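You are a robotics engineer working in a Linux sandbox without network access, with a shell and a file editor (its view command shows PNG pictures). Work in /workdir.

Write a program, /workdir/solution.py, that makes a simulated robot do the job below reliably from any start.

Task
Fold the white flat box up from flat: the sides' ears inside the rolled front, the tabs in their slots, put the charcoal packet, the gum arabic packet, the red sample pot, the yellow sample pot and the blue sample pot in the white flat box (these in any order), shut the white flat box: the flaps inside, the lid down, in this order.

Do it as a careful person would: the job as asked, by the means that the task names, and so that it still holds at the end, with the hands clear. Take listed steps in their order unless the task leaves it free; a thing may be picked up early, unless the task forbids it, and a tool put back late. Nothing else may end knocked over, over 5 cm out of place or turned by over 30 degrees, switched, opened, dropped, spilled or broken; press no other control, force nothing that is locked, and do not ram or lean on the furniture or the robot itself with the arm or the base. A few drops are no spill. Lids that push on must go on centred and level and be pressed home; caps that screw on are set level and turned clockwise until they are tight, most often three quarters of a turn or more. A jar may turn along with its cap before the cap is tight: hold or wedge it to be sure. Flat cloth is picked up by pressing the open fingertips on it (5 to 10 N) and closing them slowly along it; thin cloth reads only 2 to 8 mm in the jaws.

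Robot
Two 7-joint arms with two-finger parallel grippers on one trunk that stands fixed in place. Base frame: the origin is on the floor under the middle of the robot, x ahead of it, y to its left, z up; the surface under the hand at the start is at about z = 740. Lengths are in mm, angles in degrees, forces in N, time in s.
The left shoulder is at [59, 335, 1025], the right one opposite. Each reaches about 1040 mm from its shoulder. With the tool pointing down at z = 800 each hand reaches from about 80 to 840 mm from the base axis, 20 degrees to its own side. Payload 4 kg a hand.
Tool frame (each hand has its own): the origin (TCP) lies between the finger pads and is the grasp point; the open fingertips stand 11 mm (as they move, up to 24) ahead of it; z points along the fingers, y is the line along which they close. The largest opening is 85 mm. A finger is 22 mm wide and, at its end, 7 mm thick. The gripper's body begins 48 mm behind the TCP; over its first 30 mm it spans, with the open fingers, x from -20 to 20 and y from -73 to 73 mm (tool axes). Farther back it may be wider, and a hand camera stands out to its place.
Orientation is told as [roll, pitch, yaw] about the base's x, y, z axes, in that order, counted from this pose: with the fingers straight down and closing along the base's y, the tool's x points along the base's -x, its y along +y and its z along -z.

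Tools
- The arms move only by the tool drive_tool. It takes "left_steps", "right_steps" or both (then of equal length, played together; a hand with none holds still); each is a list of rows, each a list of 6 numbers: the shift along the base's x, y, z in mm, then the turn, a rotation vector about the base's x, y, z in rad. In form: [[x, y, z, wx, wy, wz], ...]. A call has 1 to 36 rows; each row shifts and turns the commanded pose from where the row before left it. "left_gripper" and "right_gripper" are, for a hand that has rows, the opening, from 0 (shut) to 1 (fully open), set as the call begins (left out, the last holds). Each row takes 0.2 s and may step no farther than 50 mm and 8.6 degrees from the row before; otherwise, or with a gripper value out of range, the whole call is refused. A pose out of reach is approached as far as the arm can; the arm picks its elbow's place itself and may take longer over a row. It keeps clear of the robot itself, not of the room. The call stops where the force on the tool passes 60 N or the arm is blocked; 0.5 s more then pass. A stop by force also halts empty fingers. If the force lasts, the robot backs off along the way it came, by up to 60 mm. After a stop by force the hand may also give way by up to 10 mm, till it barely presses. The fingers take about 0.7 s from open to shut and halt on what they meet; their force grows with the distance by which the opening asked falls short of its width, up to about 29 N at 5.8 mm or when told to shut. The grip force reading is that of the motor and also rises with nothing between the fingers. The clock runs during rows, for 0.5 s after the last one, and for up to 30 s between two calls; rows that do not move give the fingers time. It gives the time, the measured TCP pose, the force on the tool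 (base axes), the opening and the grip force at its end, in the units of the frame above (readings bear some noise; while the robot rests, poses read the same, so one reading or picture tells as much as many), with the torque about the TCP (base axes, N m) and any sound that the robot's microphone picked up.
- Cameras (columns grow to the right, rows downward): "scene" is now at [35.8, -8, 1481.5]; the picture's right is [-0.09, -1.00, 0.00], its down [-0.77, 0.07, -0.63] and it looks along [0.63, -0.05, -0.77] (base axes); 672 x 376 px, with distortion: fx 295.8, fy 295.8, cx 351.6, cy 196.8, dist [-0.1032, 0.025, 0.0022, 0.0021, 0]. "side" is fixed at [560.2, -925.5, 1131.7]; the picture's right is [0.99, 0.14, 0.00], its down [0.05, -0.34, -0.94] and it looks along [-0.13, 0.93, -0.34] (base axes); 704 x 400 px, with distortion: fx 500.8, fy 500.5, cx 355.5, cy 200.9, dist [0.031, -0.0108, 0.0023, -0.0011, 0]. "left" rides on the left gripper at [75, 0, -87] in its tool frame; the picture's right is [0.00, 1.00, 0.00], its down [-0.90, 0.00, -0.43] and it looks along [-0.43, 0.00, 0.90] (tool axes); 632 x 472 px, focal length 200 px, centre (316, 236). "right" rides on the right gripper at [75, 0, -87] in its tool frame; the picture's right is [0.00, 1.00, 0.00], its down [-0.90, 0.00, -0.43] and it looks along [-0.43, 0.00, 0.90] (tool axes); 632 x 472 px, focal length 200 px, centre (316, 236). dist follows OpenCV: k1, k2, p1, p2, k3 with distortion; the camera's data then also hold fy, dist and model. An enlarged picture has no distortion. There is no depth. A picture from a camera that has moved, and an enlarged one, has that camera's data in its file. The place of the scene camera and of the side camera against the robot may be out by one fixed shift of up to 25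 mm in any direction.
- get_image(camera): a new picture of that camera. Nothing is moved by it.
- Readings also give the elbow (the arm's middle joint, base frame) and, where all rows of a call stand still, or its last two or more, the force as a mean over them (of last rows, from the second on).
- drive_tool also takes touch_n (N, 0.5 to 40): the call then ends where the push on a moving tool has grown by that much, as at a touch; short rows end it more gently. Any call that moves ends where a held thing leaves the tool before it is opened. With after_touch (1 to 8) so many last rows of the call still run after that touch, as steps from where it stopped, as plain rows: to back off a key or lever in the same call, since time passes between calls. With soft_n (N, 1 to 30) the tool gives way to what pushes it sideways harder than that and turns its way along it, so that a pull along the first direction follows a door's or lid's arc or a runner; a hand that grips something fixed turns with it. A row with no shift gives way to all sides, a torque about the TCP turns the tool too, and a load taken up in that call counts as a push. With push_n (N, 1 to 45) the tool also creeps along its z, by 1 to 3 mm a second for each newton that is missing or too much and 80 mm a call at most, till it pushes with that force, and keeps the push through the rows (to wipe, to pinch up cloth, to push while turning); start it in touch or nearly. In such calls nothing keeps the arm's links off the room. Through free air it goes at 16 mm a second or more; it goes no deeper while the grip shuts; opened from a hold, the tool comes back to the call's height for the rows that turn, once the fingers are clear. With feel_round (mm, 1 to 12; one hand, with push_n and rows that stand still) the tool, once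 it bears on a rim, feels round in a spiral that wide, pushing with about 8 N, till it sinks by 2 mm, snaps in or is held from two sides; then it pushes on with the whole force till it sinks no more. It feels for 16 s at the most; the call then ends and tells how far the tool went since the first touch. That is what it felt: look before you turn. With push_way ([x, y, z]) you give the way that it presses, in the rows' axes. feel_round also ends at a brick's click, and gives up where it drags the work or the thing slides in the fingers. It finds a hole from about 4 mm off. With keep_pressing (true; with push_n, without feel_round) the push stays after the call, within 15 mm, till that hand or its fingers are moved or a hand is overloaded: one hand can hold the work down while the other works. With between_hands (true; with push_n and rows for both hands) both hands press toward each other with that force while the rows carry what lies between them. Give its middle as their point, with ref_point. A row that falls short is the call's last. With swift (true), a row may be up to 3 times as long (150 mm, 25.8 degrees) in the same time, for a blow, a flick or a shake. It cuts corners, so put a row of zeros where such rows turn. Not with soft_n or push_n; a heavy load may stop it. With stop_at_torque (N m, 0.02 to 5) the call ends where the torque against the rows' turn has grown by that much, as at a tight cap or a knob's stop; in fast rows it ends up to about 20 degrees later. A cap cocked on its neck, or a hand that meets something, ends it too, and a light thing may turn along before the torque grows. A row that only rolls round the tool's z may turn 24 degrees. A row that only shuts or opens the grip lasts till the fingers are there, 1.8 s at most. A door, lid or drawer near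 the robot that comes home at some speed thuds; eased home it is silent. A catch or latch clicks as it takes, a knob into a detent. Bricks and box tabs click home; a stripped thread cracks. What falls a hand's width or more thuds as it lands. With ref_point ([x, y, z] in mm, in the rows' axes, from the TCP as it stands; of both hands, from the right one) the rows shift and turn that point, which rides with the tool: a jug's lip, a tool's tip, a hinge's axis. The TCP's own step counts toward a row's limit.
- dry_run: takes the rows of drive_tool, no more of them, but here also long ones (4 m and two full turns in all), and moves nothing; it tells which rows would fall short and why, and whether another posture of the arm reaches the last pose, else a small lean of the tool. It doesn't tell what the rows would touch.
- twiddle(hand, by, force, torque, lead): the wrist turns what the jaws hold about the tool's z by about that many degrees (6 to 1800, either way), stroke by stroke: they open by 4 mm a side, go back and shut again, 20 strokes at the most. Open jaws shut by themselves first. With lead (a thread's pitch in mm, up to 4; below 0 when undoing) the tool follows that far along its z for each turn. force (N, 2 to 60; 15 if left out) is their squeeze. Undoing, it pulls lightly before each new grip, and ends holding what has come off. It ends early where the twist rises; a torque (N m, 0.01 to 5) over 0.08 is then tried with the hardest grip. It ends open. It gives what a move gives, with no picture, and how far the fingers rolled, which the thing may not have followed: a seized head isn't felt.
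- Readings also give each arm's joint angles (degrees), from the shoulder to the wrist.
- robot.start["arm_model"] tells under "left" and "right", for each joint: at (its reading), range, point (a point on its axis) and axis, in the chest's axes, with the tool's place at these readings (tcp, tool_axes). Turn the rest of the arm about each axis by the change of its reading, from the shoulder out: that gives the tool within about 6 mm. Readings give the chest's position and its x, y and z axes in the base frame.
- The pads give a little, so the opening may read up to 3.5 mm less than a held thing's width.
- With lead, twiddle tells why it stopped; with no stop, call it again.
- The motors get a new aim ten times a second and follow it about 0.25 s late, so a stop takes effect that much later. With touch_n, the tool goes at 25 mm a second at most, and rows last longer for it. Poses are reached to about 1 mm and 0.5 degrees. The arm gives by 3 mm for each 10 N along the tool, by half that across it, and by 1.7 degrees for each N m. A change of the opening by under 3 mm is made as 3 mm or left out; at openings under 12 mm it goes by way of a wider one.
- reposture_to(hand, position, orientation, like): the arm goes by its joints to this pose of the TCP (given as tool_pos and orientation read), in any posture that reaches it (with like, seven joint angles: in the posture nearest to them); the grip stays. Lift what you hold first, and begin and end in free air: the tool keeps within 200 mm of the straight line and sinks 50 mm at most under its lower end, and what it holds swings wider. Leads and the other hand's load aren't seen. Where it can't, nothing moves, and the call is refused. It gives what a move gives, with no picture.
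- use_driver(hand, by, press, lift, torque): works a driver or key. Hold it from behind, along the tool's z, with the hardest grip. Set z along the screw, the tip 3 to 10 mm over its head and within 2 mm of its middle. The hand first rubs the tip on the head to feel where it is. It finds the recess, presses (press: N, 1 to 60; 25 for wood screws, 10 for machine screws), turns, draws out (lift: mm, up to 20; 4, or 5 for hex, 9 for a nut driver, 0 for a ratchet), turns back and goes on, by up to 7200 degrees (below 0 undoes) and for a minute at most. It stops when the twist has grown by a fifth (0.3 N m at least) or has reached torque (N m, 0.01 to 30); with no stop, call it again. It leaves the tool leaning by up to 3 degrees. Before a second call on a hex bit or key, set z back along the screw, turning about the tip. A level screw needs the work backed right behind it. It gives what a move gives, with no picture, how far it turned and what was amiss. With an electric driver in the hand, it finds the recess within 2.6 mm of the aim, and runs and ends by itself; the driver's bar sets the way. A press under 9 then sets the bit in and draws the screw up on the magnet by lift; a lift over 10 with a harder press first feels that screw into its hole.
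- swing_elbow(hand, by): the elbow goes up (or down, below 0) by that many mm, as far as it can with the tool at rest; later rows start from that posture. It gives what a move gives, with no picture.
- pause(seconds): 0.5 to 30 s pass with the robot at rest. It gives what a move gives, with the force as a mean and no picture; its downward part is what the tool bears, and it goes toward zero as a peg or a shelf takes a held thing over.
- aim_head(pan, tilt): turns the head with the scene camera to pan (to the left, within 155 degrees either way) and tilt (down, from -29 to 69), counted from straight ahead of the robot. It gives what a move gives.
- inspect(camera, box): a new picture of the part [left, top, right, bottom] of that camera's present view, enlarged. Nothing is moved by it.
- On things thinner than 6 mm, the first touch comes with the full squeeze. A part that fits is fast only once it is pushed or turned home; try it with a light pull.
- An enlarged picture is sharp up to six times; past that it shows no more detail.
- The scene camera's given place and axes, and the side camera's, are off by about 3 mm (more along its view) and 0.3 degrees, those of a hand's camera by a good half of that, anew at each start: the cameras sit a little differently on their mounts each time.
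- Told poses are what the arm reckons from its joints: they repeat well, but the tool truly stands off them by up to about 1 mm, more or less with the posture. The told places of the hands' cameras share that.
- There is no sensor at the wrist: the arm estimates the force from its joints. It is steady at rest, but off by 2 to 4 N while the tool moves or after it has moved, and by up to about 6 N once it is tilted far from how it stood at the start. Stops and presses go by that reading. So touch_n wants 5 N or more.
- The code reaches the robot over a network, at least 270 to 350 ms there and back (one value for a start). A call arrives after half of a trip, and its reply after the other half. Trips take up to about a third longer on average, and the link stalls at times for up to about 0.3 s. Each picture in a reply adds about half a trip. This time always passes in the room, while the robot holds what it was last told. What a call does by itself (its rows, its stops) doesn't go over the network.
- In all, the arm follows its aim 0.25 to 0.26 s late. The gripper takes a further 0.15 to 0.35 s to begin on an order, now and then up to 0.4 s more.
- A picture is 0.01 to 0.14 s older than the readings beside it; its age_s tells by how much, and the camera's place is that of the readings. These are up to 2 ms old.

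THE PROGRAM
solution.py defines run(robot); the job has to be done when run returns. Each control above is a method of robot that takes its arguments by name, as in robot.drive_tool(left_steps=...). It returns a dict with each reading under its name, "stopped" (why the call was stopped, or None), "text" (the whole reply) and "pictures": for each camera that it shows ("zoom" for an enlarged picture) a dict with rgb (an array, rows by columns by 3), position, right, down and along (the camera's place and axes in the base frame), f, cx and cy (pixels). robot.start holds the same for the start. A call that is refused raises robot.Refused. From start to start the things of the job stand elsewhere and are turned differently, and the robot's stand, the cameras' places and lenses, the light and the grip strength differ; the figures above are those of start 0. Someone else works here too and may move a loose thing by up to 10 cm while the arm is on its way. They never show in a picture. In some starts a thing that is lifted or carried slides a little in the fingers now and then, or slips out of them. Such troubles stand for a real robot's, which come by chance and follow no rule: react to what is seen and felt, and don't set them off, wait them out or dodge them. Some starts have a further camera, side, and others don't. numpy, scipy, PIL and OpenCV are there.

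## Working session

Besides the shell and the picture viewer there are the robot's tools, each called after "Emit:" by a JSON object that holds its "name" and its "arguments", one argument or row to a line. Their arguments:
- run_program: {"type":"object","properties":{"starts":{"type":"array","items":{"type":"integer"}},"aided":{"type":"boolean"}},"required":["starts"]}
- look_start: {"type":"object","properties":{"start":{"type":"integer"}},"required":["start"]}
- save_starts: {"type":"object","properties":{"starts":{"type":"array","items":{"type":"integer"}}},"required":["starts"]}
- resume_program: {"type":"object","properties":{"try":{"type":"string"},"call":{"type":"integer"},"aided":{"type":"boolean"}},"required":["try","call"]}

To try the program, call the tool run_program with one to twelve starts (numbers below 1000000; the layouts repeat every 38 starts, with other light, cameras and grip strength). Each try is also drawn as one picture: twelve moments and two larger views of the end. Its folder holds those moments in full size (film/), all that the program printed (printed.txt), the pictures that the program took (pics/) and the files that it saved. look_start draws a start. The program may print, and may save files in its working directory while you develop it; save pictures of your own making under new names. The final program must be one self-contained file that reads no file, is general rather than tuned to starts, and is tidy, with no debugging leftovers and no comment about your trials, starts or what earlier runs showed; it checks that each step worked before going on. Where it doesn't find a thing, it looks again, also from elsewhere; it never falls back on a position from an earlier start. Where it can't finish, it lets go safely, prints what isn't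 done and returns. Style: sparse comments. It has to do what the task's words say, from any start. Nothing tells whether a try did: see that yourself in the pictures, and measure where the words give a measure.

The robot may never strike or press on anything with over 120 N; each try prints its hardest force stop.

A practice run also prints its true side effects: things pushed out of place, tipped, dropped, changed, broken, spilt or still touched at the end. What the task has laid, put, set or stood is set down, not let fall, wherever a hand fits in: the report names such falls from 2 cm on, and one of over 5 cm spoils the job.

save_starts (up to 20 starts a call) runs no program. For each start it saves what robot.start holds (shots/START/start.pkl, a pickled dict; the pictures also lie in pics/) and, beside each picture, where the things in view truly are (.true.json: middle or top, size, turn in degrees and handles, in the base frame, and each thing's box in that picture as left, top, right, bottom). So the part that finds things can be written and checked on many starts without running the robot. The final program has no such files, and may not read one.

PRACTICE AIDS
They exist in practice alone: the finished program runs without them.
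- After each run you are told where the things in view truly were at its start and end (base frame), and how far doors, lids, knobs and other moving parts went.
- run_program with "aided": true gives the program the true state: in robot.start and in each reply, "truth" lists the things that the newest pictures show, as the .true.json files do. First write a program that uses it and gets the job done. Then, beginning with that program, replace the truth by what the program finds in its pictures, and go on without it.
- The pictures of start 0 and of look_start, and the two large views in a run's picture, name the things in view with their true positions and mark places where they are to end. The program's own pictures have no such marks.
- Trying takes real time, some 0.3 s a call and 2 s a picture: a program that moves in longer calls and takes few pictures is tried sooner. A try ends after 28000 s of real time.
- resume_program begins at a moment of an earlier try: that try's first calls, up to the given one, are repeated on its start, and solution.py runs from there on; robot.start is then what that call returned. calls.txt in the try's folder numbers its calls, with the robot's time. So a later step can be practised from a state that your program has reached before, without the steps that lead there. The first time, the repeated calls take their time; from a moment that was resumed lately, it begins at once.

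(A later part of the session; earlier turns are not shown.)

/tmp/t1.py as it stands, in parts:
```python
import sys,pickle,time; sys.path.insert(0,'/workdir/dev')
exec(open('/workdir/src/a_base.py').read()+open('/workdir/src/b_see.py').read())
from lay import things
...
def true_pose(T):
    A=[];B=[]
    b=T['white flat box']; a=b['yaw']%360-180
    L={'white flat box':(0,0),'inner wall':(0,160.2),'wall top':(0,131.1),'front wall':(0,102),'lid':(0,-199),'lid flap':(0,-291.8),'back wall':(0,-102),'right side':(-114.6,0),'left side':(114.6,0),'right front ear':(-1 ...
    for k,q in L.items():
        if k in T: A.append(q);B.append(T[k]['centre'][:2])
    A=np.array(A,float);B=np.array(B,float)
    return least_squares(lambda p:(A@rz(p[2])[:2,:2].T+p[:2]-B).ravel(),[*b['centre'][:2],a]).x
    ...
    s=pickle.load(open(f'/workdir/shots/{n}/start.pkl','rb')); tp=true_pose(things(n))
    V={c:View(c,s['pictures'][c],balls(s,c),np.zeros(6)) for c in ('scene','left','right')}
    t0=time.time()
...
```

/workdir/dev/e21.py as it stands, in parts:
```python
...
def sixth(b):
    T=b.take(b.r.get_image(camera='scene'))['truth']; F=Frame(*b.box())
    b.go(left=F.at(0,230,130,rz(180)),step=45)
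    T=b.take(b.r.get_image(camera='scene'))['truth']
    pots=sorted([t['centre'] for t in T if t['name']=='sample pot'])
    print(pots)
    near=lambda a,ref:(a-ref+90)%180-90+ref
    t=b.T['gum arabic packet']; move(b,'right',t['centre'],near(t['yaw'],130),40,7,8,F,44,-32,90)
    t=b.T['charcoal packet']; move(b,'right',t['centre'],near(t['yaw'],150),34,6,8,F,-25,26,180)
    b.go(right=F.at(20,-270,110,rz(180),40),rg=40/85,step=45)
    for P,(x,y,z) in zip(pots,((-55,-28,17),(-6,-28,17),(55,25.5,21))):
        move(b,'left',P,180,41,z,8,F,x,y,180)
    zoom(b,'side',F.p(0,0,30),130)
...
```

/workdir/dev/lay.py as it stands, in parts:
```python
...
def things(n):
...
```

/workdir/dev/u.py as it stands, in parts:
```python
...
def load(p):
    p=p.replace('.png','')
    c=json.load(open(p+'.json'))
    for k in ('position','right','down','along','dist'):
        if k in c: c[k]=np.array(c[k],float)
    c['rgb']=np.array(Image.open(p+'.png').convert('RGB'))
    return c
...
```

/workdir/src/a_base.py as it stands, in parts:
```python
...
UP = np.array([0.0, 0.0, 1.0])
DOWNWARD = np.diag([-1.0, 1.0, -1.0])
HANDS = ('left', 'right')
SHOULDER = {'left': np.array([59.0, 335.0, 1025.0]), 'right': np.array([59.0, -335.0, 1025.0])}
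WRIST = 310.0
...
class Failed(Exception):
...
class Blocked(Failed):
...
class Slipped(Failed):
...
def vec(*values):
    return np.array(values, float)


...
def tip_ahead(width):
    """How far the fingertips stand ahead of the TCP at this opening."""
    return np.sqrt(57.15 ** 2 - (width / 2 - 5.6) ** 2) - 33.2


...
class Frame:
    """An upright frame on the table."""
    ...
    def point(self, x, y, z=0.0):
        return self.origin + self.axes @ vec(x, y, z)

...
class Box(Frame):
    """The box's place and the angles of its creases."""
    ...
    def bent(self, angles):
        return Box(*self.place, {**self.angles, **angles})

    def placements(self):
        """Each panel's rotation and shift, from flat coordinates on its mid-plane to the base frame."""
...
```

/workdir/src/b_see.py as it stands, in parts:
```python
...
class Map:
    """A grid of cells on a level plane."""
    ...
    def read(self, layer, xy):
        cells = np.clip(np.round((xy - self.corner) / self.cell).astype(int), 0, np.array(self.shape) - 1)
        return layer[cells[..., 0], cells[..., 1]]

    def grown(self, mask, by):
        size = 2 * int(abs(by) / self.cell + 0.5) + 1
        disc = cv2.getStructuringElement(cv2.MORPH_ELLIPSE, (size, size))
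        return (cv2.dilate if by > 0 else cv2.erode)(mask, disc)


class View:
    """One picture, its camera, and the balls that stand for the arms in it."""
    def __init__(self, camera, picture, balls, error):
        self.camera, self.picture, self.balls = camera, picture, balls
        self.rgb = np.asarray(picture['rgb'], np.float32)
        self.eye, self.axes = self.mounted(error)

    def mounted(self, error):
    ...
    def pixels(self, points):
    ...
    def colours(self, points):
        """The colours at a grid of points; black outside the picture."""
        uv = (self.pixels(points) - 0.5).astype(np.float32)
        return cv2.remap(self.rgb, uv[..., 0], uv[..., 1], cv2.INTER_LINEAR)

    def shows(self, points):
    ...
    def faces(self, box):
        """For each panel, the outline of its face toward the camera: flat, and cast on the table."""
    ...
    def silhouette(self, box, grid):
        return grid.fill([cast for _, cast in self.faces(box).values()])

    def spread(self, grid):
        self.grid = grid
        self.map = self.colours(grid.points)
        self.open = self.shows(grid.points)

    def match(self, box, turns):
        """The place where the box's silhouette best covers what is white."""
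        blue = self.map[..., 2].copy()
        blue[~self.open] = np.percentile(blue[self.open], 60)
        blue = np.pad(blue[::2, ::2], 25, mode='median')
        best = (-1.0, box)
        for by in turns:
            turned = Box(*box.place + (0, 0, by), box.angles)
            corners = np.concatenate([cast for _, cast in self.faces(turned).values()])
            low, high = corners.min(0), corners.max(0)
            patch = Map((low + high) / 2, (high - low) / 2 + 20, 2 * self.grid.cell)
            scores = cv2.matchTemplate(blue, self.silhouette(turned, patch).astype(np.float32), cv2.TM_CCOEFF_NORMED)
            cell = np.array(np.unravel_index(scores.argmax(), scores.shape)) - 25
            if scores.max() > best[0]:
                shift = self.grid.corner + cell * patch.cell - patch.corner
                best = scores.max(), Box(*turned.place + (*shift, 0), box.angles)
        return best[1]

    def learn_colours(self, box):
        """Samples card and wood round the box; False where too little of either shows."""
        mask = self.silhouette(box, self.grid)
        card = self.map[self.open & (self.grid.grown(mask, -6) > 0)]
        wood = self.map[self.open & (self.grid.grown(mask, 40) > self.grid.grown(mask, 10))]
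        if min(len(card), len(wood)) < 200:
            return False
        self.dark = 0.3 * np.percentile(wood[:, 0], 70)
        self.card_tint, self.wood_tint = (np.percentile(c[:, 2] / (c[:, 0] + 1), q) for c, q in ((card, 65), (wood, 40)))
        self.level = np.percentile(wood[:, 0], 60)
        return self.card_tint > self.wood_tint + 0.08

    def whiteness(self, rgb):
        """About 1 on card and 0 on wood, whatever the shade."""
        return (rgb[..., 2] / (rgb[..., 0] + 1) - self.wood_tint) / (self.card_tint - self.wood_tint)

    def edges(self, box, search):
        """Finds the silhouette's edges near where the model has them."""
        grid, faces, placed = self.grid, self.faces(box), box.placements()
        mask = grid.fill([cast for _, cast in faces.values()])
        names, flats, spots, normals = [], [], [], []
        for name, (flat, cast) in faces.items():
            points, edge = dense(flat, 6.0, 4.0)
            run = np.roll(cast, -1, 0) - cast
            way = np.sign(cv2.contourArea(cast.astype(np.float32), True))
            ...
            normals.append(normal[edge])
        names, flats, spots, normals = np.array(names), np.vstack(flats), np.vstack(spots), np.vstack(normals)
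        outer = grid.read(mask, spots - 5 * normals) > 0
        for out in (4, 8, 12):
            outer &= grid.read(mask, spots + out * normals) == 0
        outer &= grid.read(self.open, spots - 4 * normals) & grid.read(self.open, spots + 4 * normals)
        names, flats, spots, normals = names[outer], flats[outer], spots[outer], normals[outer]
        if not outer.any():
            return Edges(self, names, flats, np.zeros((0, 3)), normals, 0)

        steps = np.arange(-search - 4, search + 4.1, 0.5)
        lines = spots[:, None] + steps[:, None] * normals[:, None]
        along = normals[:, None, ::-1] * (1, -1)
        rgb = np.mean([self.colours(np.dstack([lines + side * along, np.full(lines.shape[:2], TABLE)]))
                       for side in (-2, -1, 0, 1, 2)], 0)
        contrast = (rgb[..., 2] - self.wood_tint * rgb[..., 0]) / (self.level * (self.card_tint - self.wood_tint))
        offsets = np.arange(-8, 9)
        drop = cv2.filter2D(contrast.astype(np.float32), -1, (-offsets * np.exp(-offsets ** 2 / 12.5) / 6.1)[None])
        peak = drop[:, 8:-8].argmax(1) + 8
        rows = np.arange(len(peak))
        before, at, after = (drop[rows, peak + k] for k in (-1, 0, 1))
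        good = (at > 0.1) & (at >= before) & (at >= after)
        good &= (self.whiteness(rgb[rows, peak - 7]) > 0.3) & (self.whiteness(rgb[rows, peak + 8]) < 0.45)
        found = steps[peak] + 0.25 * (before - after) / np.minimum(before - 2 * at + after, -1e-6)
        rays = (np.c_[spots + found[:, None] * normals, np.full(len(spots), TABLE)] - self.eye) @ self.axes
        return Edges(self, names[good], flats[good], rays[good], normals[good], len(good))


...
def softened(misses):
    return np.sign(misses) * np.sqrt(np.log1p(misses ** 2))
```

View /workdir/t.png

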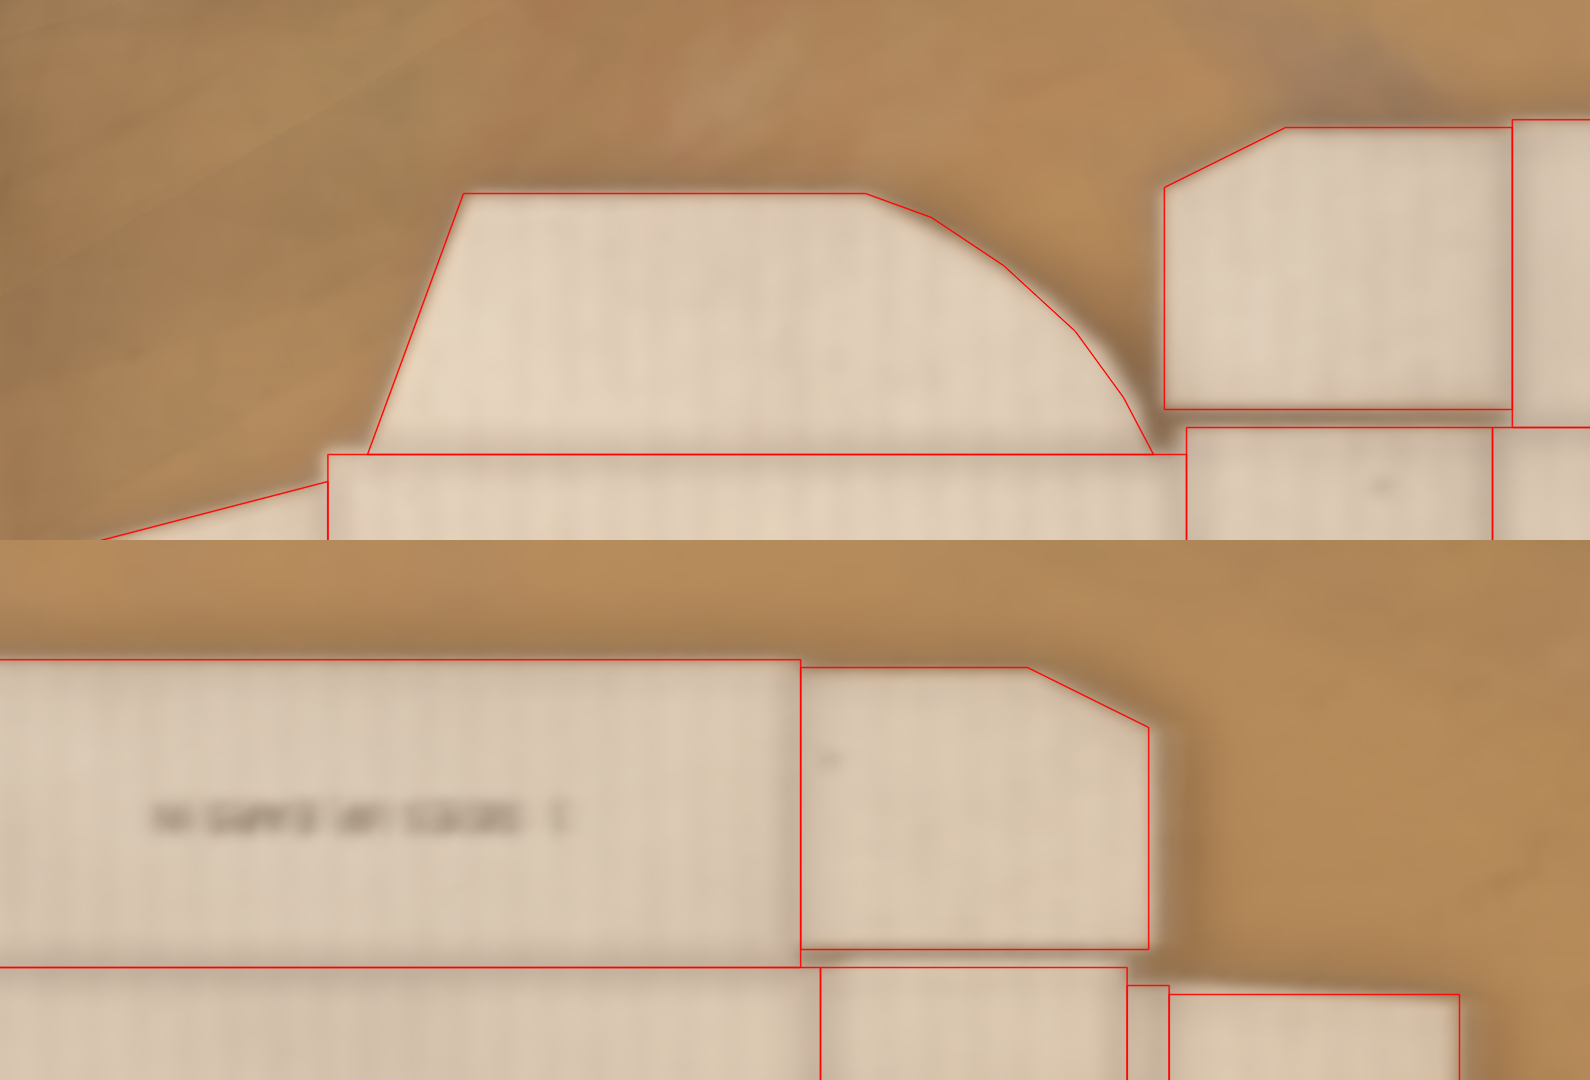

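```bash
cd /workdir/src; python3 - <<'E'
s=open('b_see.py').read()
a=s.index('    def match(self'); b=s.index('    def learn_colours')
s=s[:a]+'''    def match(self, box, turns):
        """The place where the box's silhouette best covers what is white."""
        blue = self.map[..., 2]
        low, high = np.percentile(blue[self.open], (45, 95))
        white = np.clip(3 * (blue - low) / (high - low + 1) - 1, -1, 1) * self.open
        white = np.pad(white[::2, ::2], 40).astype(np.float32)
        best = (-np.inf, box)
        for by in turns:
            turned = Box(*box.place + (0, 0, by), box.angles)
            corners = np.concatenate([cast for _, cast in self.faces(turned).values()])
            low, high = corners.min(0), corners.max(0)
            patch = Map((low + high) / 2, (high - low) / 2 + 24, 2 * self.grid.cell)
            mask = self.silhouette(turned, patch)
            scores = cv2.matchTemplate(white, (2.0 * mask - patch.grown(mask, 24)).astype(np.float32), cv2.TM_CCORR)
            cell = np.array(np.unravel_index(scores.argmax(), scores.shape)) - 40
            if scores.max() > best[0]:
                shift = self.grid.corner + cell * patch.cell - patch.corner
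                best = scores.max(), Box(*turned.place + (*shift, 0), box.angles)
        return best[1]

'''+s[b:]
s=s.replace('''        self.rgb = np.asarray(picture['rgb'], np.float32)
''','''        self.rgb = np.asarray(picture['rgb'], np.float32)
        self.error = error
''')
s=s.replace('''    def edges(self, box, search):''','''    def evidence(self, table):
        """The map as +1 on card, -1 on wood and 0 where neither can be told."""
        x = self.grid.points[..., 0]
        known = self.open & (self.map[..., 0] > self.dark) & (x > table[0]) & (x < table[1])
        return np.clip(4 * (self.whiteness(self.map) - 0.4), -1, 1) * known

    def edges(self, box, search):''')
s=s.replace("normals[good], len(good))","normals[good], normals)").replace("normals, 0)\n","normals, normals)\n")
open('b_see.py','w').write(s)
E
cat > c_arms.py <<'E'


class Arms:
    """Moves the hands along ways of poses; a pose is the TCP's place and the tool's axes."""

    def __init__(self, robot):
        self.robot = robot
        self.now = robot.start
        self.aim = {hand: self.measured(hand) for hand in HANDS}

    def call(self, control, **arguments):
        try:
            reply = getattr(self.robot, control)(**arguments)
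        except self.robot.Refused as refusal:
            raise Blocked(f'{control} was refused: {refusal}')
        if 'left_tool_pos' in reply:
            self.now = reply
        return reply

    def measured(self, hand):
        axes = Rotation.from_euler('xyz', self.now[hand + '_orientation'], degrees=True).as_matrix()
        return np.array(self.now[hand + '_tool_pos'], float), axes @ DOWNWARD

    def force(self, hand):
        return np.array(self.now[hand + '_contact_force'], float)

    def width(self, hand):
        return self.now[hand + '_grip_width']

    def sync(self, hand):
        """Counts later moves from where the hand truly is, which takes its lag out of them."""
        self.aim[hand] = self.measured(hand)

    @staticmethod
    def row(start, end):
        return np.r_[end[0] - start[0], Rotation.from_matrix(end[1] @ start[1].T).as_rotvec()]

    def subdivide(self, ways, step, swing):
        paths = {hand: [self.aim[hand]] for hand in ways}
        for k in range(max(map(len, ways.values()))):
            legs = {hand: self.row(paths[hand][-1], way[min(k, len(way) - 1)]) for hand, way in ways.items()}
            count = int(np.ceil(max(max(np.linalg.norm(leg[:3]) / step, np.degrees(np.linalg.norm(leg[3:])) / swing, 1)
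                                    for leg in legs.values()) - 1e-6))
            for hand, leg in legs.items():
                place, axes = paths[hand][-1]
                paths[hand] += [(place + leg[:3] * part, Rotation.from_rotvec(leg[3:] * part).as_matrix() @ axes)
                                for part in np.arange(1, count + 1) / count]
        return {hand: path[1:] for hand, path in paths.items()}

    def drive(self, ways, grips, step=30, swing=8, wait=0, carrying=False, **options):
        ways = {hand: way if isinstance(way, list) else [way] for hand, way in ways.items()}
        paths = self.subdivide({hand: way + way[-1:] * wait for hand, way in ways.items()}, step, swing)
        options.update({hand + '_gripper': min(grip / 85, 1.0) for hand, grip in grips.items() if grip is not None})
        while any(paths.values()):
            for hand, path in paths.items():
                poses = [self.aim[hand]] + path[:36]
                options[hand + '_steps'] = [self.row(*pair).round(5).tolist() for pair in zip(poses, poses[1:])]
                self.aim[hand] = poses[-1]
            reply = self.call('drive_tool', **options)
            stop, done = reply['stopped'], 36
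            for hand in paths:
                if stop or 'push_n' in options or np.linalg.norm(self.measured(hand)[0] - self.aim[hand][0]) > 14:
                    self.sync(hand)
            if stop and 'left the tool' in stop:
                if carrying:
                    raise Slipped('it slipped out of the fingers')
                row = re.search(r'row (\d+)', stop)
                done = int(row.group(1)) - 1 if row else 36
            elif stop and 'touch_n' in options:
                break
            elif stop:
                raise Blocked(stop)
            paths = {hand: path[done:] for hand, path in paths.items()}
            if stop:
                paths = self.subdivide(paths, step * 1.01, swing * 1.01)
        return reply

    def go(self, hand, way, grip=None, **options):
        return self.drive({hand: way}, {hand: grip}, **options)

    def both(self, left, right, grips=(None, None), **options):
        return self.drive({'left': left, 'right': right}, dict(zip(HANDS, grips)), **options)

    def grip(self, hand, width, wait=2):
        return self.go(hand, self.aim[hand], width, wait=wait)

    def raised(self, hand, by):
        place, axes = self.aim[hand]
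        return place + UP * by, axes

    def repose(self, hand, pose):
        """Goes to a pose by the joints, with the elbow outward and the wrist far from its stops."""
        place, axes = pose
        outward = 1 if hand == 'left' else -1
        bearing = outward * np.degrees(np.arctan2(*(place - axes[:, 2] * WRIST - SHOULDER[hand])[1::-1]))
        yaw = (outward * np.degrees(np.arctan2(-axes[1, 0], -axes[0, 0])) + 45) % 360 - 45
        orientation = Rotation.from_matrix(axes @ DOWNWARD).as_euler('xyz', degrees=True)
        self.call('reposture_to', hand=hand, position=place.tolist(), orientation=orientation.tolist(),
                  like=[-bearing - 28, 40, -42, 80, 25, 66, float(np.clip(158 + bearing - yaw, -170, 170))])
        self.sync(hand)

    def balls(self, camera):
        """Balls (x, y, z, radius) that cover what a camera may see of the arms."""
        covers = []
        for hand in HANDS:
            (place, axes), width = self.measured(hand), self.width(hand)
            parts = [(0, side * (width / 2 + 7), tip_ahead(width) - z, 16) for side in (-1, 1) for z in (8, 24, 40)]
            parts += [(0, side * (0.3 * width + 26), -45, 22) for side in (-1, 1)]
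            parts += [(0, y, -68, 24) for y in (-42, 0, 42)]
            if hand != camera:
                parts += [(0, 0, z, 50) for z in range(-100, -330, -35)]
                parts += [(80, 0, -100, 32), (45, 0, -135, 40), (-55, 0, -110, 32)]
                elbow = np.array(self.now[hand + '_elbow'], float)
                links = np.r_[np.linspace(SHOULDER[hand], elbow, 11), np.linspace(elbow, place - axes[:, 2] * WRIST, 9)]
                covers.append(np.c_[links, np.full(len(links), 60)])
            parts = np.array(parts, float)
            covers.append(np.c_[place + parts[:, :3] @ axes.T, parts[:, 3]])
        return np.vstack(covers)
E
cat > d_sight.py <<'E'


class Sight:
    """Takes pictures and reads the box, the table and the goods from them."""

    DOUBT = {'scene': vec(15, 15, 15, 0.3, 0.3, 0.3), 'left': vec(2, 2, 2, 0.2, 0.2, 0.2),
             'right': vec(2, 2, 2, 0.2, 0.2, 0.2)}

    def __init__(self, arms):
        self.arms = arms
        self.errors = {camera: np.zeros(6) for camera in self.DOUBT}
        self.table = (0.0, 2000.0)
        self.wide = {}

    def view(self, camera, middle=None, half=None):
        """A new picture; enlarged on the part round a point, if one is given."""
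        if middle is None or camera not in self.wide:
            picture = self.arms.call('get_image', camera=camera)['pictures'][camera]
            self.wide[camera] = View(camera, picture, self.arms.balls(camera), self.errors[camera])
            if middle is None:
                return self.wide[camera]
        wide = self.wide[camera]
        uv = wide.pixels(middle + np.array([(x * half[0], y * half[1], z) for x in (-1, 1) for y in (-1, 1) for z in (0, 60)]))
        frame = np.clip([uv.min(0), uv.max(0)], 0, wide.rgb.shape[1::-1]).astype(int)
        picture = self.arms.call('inspect', camera=camera, box=frame.ravel().tolist())['pictures']['zoom']
        return View(camera, picture, self.arms.balls(camera), self.errors[camera])

    def views_of(self, box, hands):
        middle = box.point(0, -65)
        views = [self.view('scene', middle, (230, 330))] + [self.view(hand) for hand in hands]
        for view in views:
            view.spread(Map(middle, (290, 380)))
        return views

    def fit(self, views, box):
        """Fits the box's place and its raised creases to the edges; also gives the share of edges that agree."""
        views = [view for view in views if view.learn_colours(box)]
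        if not views:
            return box, 0.0
        loose = [name for name, angle in box.angles.items() if angle]
        expected = np.r_[box.place, [box.angles[name] for name in loose]]
        doubt = np.r_[20, 20, 5, np.full(len(loose), 2.0)]

        def shaped(values):
            return Box(*values[:3], dict(zip(loose, values[3:])))

        def misses(values):
            placed = shaped(values).placements()
            return np.concatenate([found.misses(placed, found.view.error) for found in edges])

        values = expected
        for search, scale in ((12, 3.0), (4, 1.0)):
            edges = [view.edges(shaped(values), search) for view in views]
            values = least_squares(lambda v: np.r_[softened(misses(v) / scale), softened((v - expected) / doubt / 3) * 3],
                                   values, ftol=1e-4, max_nfev=12).x
        fitted = shaped(values)
        agreeing = np.vstack([found.normals for found in edges])[np.abs(misses(values)) < 2]
        sought = np.vstack([found.sought for found in edges])
        weights = [((normals @ fitted.axes[:2, :2]) ** 2).sum(0) for normals in (agreeing, sought)]
        return fitted, (weights[0] / (weights[1] + 4)).min()

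    def locate(self, views, box):
        found, share = self.fit(views, box)
        if share < 0.6:
            elsewhere, other_share = self.fit(views, views[0].match(box, range(-40, 41, 4)))
            if other_share > share + 0.1:
                return elsewhere, other_share
        return found, share

    def angle(self, views, box, crease, angles):
        """The angle of a crease that the silhouettes bear out; where they leave it open, the one expected."""
        views = [(view, view.evidence(self.table)) for view in views if view.learn_colours(box)]
        angles = np.r_[box.angles.get(crease, 0.0), angles]
        scores = np.array([sum((evidence * view.silhouette(box.bent({crease: angle}), view.grid)).sum()
                               for view, evidence in views) for angle in angles])
        return angles[np.argmax(scores - np.minimum(4 * np.abs(angles - angles[0]), 80))]

    def calibrate(self, looks):
        """Finds how each camera sits on its mount, from looks at the flat blank with the hands turned two ways."""
        places, edges = [], []
        for views, guess in looks:
            for view in views:
                box, share = self.locate([view], guess)
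                if share > 0.25:
                    edges.append((len(places), view.edges(box, 4)))
            places.append(guess.place)
        if {found.view.camera for _, found in edges} != set(self.DOUBT):
            raise Failed('the flat box is not seen by all cameras')
        doubt = np.concatenate(list(self.DOUBT.values()))

        def split(values):
            return dict(zip(self.DOUBT, values[:18].reshape(3, 6))), values[18:].reshape(-1, 3)

        def misses(values, weigh):
            errors, places = split(values)
            placed = [Box(*place).placements() for place in places]
            data = np.concatenate([found.misses(placed[k], errors[found.view.camera]) for k, found in edges])
            return np.r_[weigh(data) / 2.5, values[:18] / doubt]

        values = np.r_[np.zeros(18), np.ravel(places)]
        for weigh in (np.positive, softened):
            values = least_squares(misses, values, args=(weigh,), ftol=1e-5, max_nfev=20).x
        self.errors, places = split(values)
        self.wide.clear()
        return Box(*places[-1])

    def find_table(self, view, box):
        """The x of the table's near and far edges."""
        grid = Map(box.origin, (400, 450))
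        rgb = view.colours(grid.points)
        clear = view.shows(grid.points) & (grid.grown(view.silhouette(box, grid), 10) == 0)
        warmth = np.array([np.median(row[keep, :2].sum(1) - 2 * row[keep, 2]) if keep.sum() > 40 else 0.0
                           for row, keep in zip(rgb, clear)])
        middle = len(warmth) // 2
        off = np.r_[True, warmth[1:-1] < 0.7 * np.median(warmth[middle - 50:middle + 50]), True]
        ends = np.flatnonzero(off[:middle])[-1], middle + np.flatnonzero(off[middle:])[0]
        self.table = tuple(grid.corner[0] + grid.cell * np.array(ends))
E
cat > /tmp/t3.py <<'E'
import sys,pickle,time; sys.path.insert(0,'/workdir/dev')
exec(''.join(open('/workdir/src/'+f).read() for f in ('a_base.py','b_see.py','c_arms.py','d_sight.py')))
exec(open('/tmp/t1.py').read().split('def true_pose')[1].split('if __name__')[0].join(['def true_pose','']))
from lay import things
class R: pass
out={}
for n in range(38):
    r=R(); r.start=s=pickle.load(open(f'/workdir/shots/{n}/start.pkl','rb')); tp=true_pose(things(n))
    A=Arms(r); S=Sight(A)
    V=[View(c,s['pictures'][c],A.balls(c),np.zeros(6)) for c in ('scene','left','right')]
    t0=time.time()
    V[0].spread(Map((580,0),vec(350,550)))
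    b=V[0].match(Box(580,0,0),range(-60,61,4))
    for v in V: v.spread(Map(b.point(0,-65),(290,380)))
    q=S.calibrate([(V,b)]); t1=time.time()-t0
    v=View('scene',s['pictures']['scene'],A.balls('scene'),S.errors['scene']); S.find_table(v,q)
    v.spread(Map(b.point(0,-65),(290,380))); t0=time.time(); q2,sh=S.locate([v],Box(*q.place+(5,-60,10)))
    print(n,np.round(b.place-tp),np.round(q.place-tp,1),np.round(S.errors['scene'],1),'%.1fs'%t1,np.round(S.table),np.round(q2.place-q.place,1),'%.2f %.1fs'%(sh,time.time()-t0))
    out[n]=(tp,S.table)
pickle.dump(out,open('/workdir/dev/tables.pkl','wb'))
E
python3 /tmp/t3.py
```

```text
Traceback (most recent call last):
  File "/tmp/t3.py", line 15, in <module>
    q=S.calibrate([(V,b)]); t1=time.time()-t0
  File "<string>", line 554, in calibrate
Failed: the flat box is not seen by all cameras
```

```bash
cd /workdir/src; python3 - <<'E'
s=open('d_sight.py').read()
s=s.replace('''                box, share = self.locate([view], guess)
                if share > 0.25:
                    edges.append((len(places), view.edges(box, 4)))
''','''                box = view.match(guess, range(-4, 5, 2))
                if view.learn_colours(box):
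                    found = view.edges(self.fit([view], box)[0], 8)
                    if len(found.rays) > max(50, 0.6 * len(found.sought)):
                        edges.append((len(places), found))
''')
open('d_sight.py','w').write(s)
E
python3 /tmp/t3.py
```

```text
0 [18. -3.  1.] [ 0.3  1.  -0.1] [-2.2 15.9  7.3  0.1 -0.1  0.1] 0.5s [407. 887.] [0.  1.4 0. ] 0.74 0.1s
1 [13.  6. -0.] [0.5 0.8 0.1] [ 4.4 10.2  9.9 -0.   0.1  0.2] 0.4s [407. 885.] [0.2 0.7 0. ] 0.83 0.1s
2 [12. -2. -1.] [-1.6  0.3 -0. ] [ 1.6 12.9  8.8  0.3 -0.1 -0.1] 0.4s [305. 781.] [-0.  0. -0.] 0.92 0.1s
3 [12.  2. -2.] [0.  0.7 0.2] [-1.8 11.8  6.   0.1 -0.1  0.3] 0.4s [357. 835.] [-0.4  0.8  0. ] 0.55 0.1s
4 [20.  7.  2.] [ 1.3 -0.5  0.1] [ 6.6 12.2  8.1 -0.1 -0.   0.3] 0.4s [408. 882.] [-0.1 -0.7 -0. ] 0.87 0.1s
5 [ 8. -5.  1.] [0.1 0.3 0. ] [-2.   9.4 10.6  0.2 -0.1  0.1] 0.5s [357. 833.] [0.1 0.9 0. ] 0.75 0.1s
6 [10.  2. -0.] [ 1.6  0.3 -0. ] [ 2.1 10.1  9.3  0.2 -0.  -0.1] 0.4s [409. 883.] [-0.   0.4 -0. ] 0.87 0.1s
7 [10. -7. -2.] [-0.2 -0.5 -0. ] [-0.9 10.2  8.7  0.2 -0.1  0. ] 0.4s [409. 885.] [ 0.  0. -0.] 0.90 0.1s
8 [ 9.  1. -1.] [ 2.9 -2.   0. ] [ 1.6  4.7 14.1  0.1 -0.  -0.1] 0.4s [459. 935.] [-0.2  0.7 -0. ] 0.91 0.1s
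9 [9. 1. 2.] [ 1.6 -0.6  0. ] [-3.7 10.   9.5  0.2  0.2 -0. ] 0.4s [409. 883.] [-0.  -0.3  0. ] 0.85 0.1s
10 [  3. -10.   1.] [-1.1  0.6  0. ] [-10.4   8.8   6.9   0.3   0.1  -0.2] 0.4s [306. 782.] [ 0. -0. -0.] 0.94 0.1s
11 [ 8. -5.  1.] [ 2.2 -0.3 -0.1] [-4.4 10.5  8.5  0.3  0.  -0. ] 0.4s [359. 835.] [-0.  0.  0.] 0.96 0.1s
12 [11. -3.  1.] [ 3.5 -1.2 -0.1] [-3.1  7.9 10.2  0.1  0.   0.2] 0.4s [361. 839.] [-0.   0.5  0. ] 0.84 0.1s
13 [17.  9.  1.] [-1.1 -0.6 -0. ] [ 5.7 13.5  8.7  0.   0.2  0.1] 0.4s [406. 882.] [-0.1  0.7  0. ] 0.71 0.1s
14 [9. 1. 2.] [ 0.4 -1.3  0. ] [-0.2  9.3  9.1  0.2  0.1 -0.1] 0.4s [409. 883.] [ 0.1  0.4 -0. ] 0.88 0.1s
15 [19. -0. -1.] [ 2.8  1.5 -0.1] [-0.1 10.2 10.  -0.  -0.1  0. ] 0.4s [358. 836.] [ 0.1  0.9 -0. ] 0.72 0.1s
16 [17.  4.  1.] [1.6 0.2 0.1] [ 0.7 10.5  9.4 -0.2 -0.  -0.2] 0.4s [457. 933.] [ 0.1 -0.4 -0.1] 0.88 0.1s
17 [11. -2.  0.] [ 0.   0.7 -0.2] [-1.9 17.3 10.1  0.4 -0.   0.2] 0.4s [407. 885.] [-0.1  0.   0. ] 0.91 0.1s
18 [18.  7.  0.] [ 2.8  0.6 -0. ] [-0.2 11.1  5.5 -0.1  0.1 -0.2] 0.4s [361. 837.] [ 0.3  0.7 -0. ] 0.85 0.1s
19 [ 9. -9. -2.] [-2.  -1.5 -0.1] [-8.1  7.4 10.6  0.   0.1  0. ] 0.4s [456. 930.] [0.3 0.5 0. ] 0.87 0.1s
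20 [8. 6. 1.] [-0.3  0.   0. ] [ 8.1 12.5 10.4  0.3 -0.2  0.2] 0.4s [358. 832.] [-0.  0. -0.] 0.91 0.1s
21 [11. -6. -1.] [ 0.5 -1.3 -0.1] [-3.8 11.5  8.1  0.2 -0.   0.1] 0.4s [308. 782.] [-0.   0.4  0. ] 0.90 0.1s
22 [ 8.  0. -2.] [-0.6 -0.7 -0.1] [ 1.9  7.4 11.   0.   0.   0. ] 0.4s [308. 784.] [0.2 0.4 0. ] 0.91 0.1s
23 [12.  7. -1.] [-0.5  0.7  0.1] [ 7.3 10.5  7.4  0.1  0.   0. ] 0.4s [407. 883.] [-0.3  0.8 -0.1] 0.91 0.1s
24 [-0. -1. -2.] [ 1.  -2.2 -0.1] [ 0.4  1.8 20.1  0.1 -0.1 -0.2] 0.5s [408. 882.] [-0.1  0.8 -0. ] 0.53 0.1s
25 [ 9. -2. -2.] [-1.6 -1.6  0. ] [-1.3  7.2  8.5  0.2  0.1 -0.3] 0.5s [356. 832.] [ 0.  0. -0.] 0.87 0.1s
26 [ 8. -9.  1.] [ 1.6 -1.2  0.1] [-4.2  7.6 18.5 -0.  -0.   0.2] 0.4s [457. 937.] [ 0.3 -1.1  0.1] 0.63 0.1s
27 [17.  3.  0.] [0.  0.6 0. ] [ 0.  19.3  6.3  0.4  0.  -0.1] 0.4s [408. 884.] [ 0.  0. -0.] 0.92 0.1s
28 [ 4. -5.  1.] [ 0.2  0.1 -0. ] [-7.8 10.5  7.5  0.4  0.1  0.1] 0.4s [457. 933.] [-0.1  0.   0.1] 0.91 0.1s
29 [14. -3. -1.] [-0.2  0.8 -0.1] [-2.8 12.6 10.4 -0.  -0.1  0.1] 0.4s [408. 884.] [ 0.1 -0.4 -0. ] 0.82 0.1s
30 [12. -3.  0.] [-1.6  0.4  0.1] [-4.3  8.3 11.4 -0.  -0.  -0.1] 0.4s [455. 931.] [-0.1 -0.7  0. ] 0.88 0.1s
31 [14.  6. -2.] [-0.8  0.6 -0.1] [ 2.6 11.2  6.2  0.1  0.   0.2] 0.4s [406. 882.] [-0.3  0.7  0. ] 0.82 0.1s
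32 [11. -3.  1.] [-0.5  1.3 -0. ] [ 1.5 10.4  7.9  0.1 -0.3  0.4] 0.4s [408. 882.] [-0.1  0.3  0. ] 0.93 0.1s
33 [13. -4. -0.] [1.8 3.1 0.1] [-3.7 10.4  3.4  0.   0.   0.1] 0.4s [409. 883.] [-0.  0.  0.] 0.90 0.1s
34 [13.  3.  1.] [ 1.5  0.3 -0.2] [ 2.5  8.3  8.6 -0.1  0.1 -0.2] 0.4s [409. 887.] [ 0.5  0.9 -0. ] 0.80 0.1s
35 [17. -5. -1.] [1.5 0.8 0.2] [-2.1 12.8  6.  -0.1 -0.1  0. ] 0.4s [408. 886.] [ 0.1 -0.1 -0. ] 0.87 0.1s
36 [3. 7. 0.] [-1.4 -0.1 -0. ] [ 3.3  4.8 11.8 -0.   0.1 -0.1] 0.4s [356. 830.] [ 0.   0.7 -0. ] 0.84 0.1s
37 [ -0. -10.   1.] [ 0.3 -1.4 -0.1] [-7.6  5.8 12.6  0.3  0.  -0.1] 0.4s [307. 781.] [ 0.   0.2 -0. ] 0.89 0.1s
```

```bash
cd /workdir; cat > /tmp/t4.py <<'E'
import sys,pickle,time; sys.path.insert(0,'/workdir/dev')
exec(''.join(open('/workdir/src/'+f).read() for f in ('a_base.py','b_see.py','c_arms.py','d_sight.py')))
from lay import things
from PIL import Image
rows=[]
for n in (0,7,9,26,27,29):
    s=pickle.load(open(f'/workdir/shots/{n}/start.pkl','rb')); T=things(n); row=[]
    for k,t in T.items():
        if 'pot' in k or 'packet' in k:
            if 'centre' not in t or 'goal' in k: continue
            c='left' if 'pot' in k else 'right'
            v=View(c,s['pictures'][c],np.zeros((0,4)),np.zeros(6))
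            F=Frame(*t['centre'][:2],t['yaw']); G=Map((0,0),(65 if 'pack' in k else 35,35),0.25,t['foot_top_z'][1]-740)
            row.append(v.colours(G.points@F.axes.T+F.origin).transpose(1,0,2)[::-1])
    r=np.hstack(row); rows.append(np.pad(r,((0,0),(0,max(0,1885-r.shape[1])),(0,0)))[:,:1885])
Image.fromarray(np.vstack(rows).astype(np.uint8)).save('/workdir/t.png')
E
python3 /tmp/t4.py
```

```text
(no output)
```

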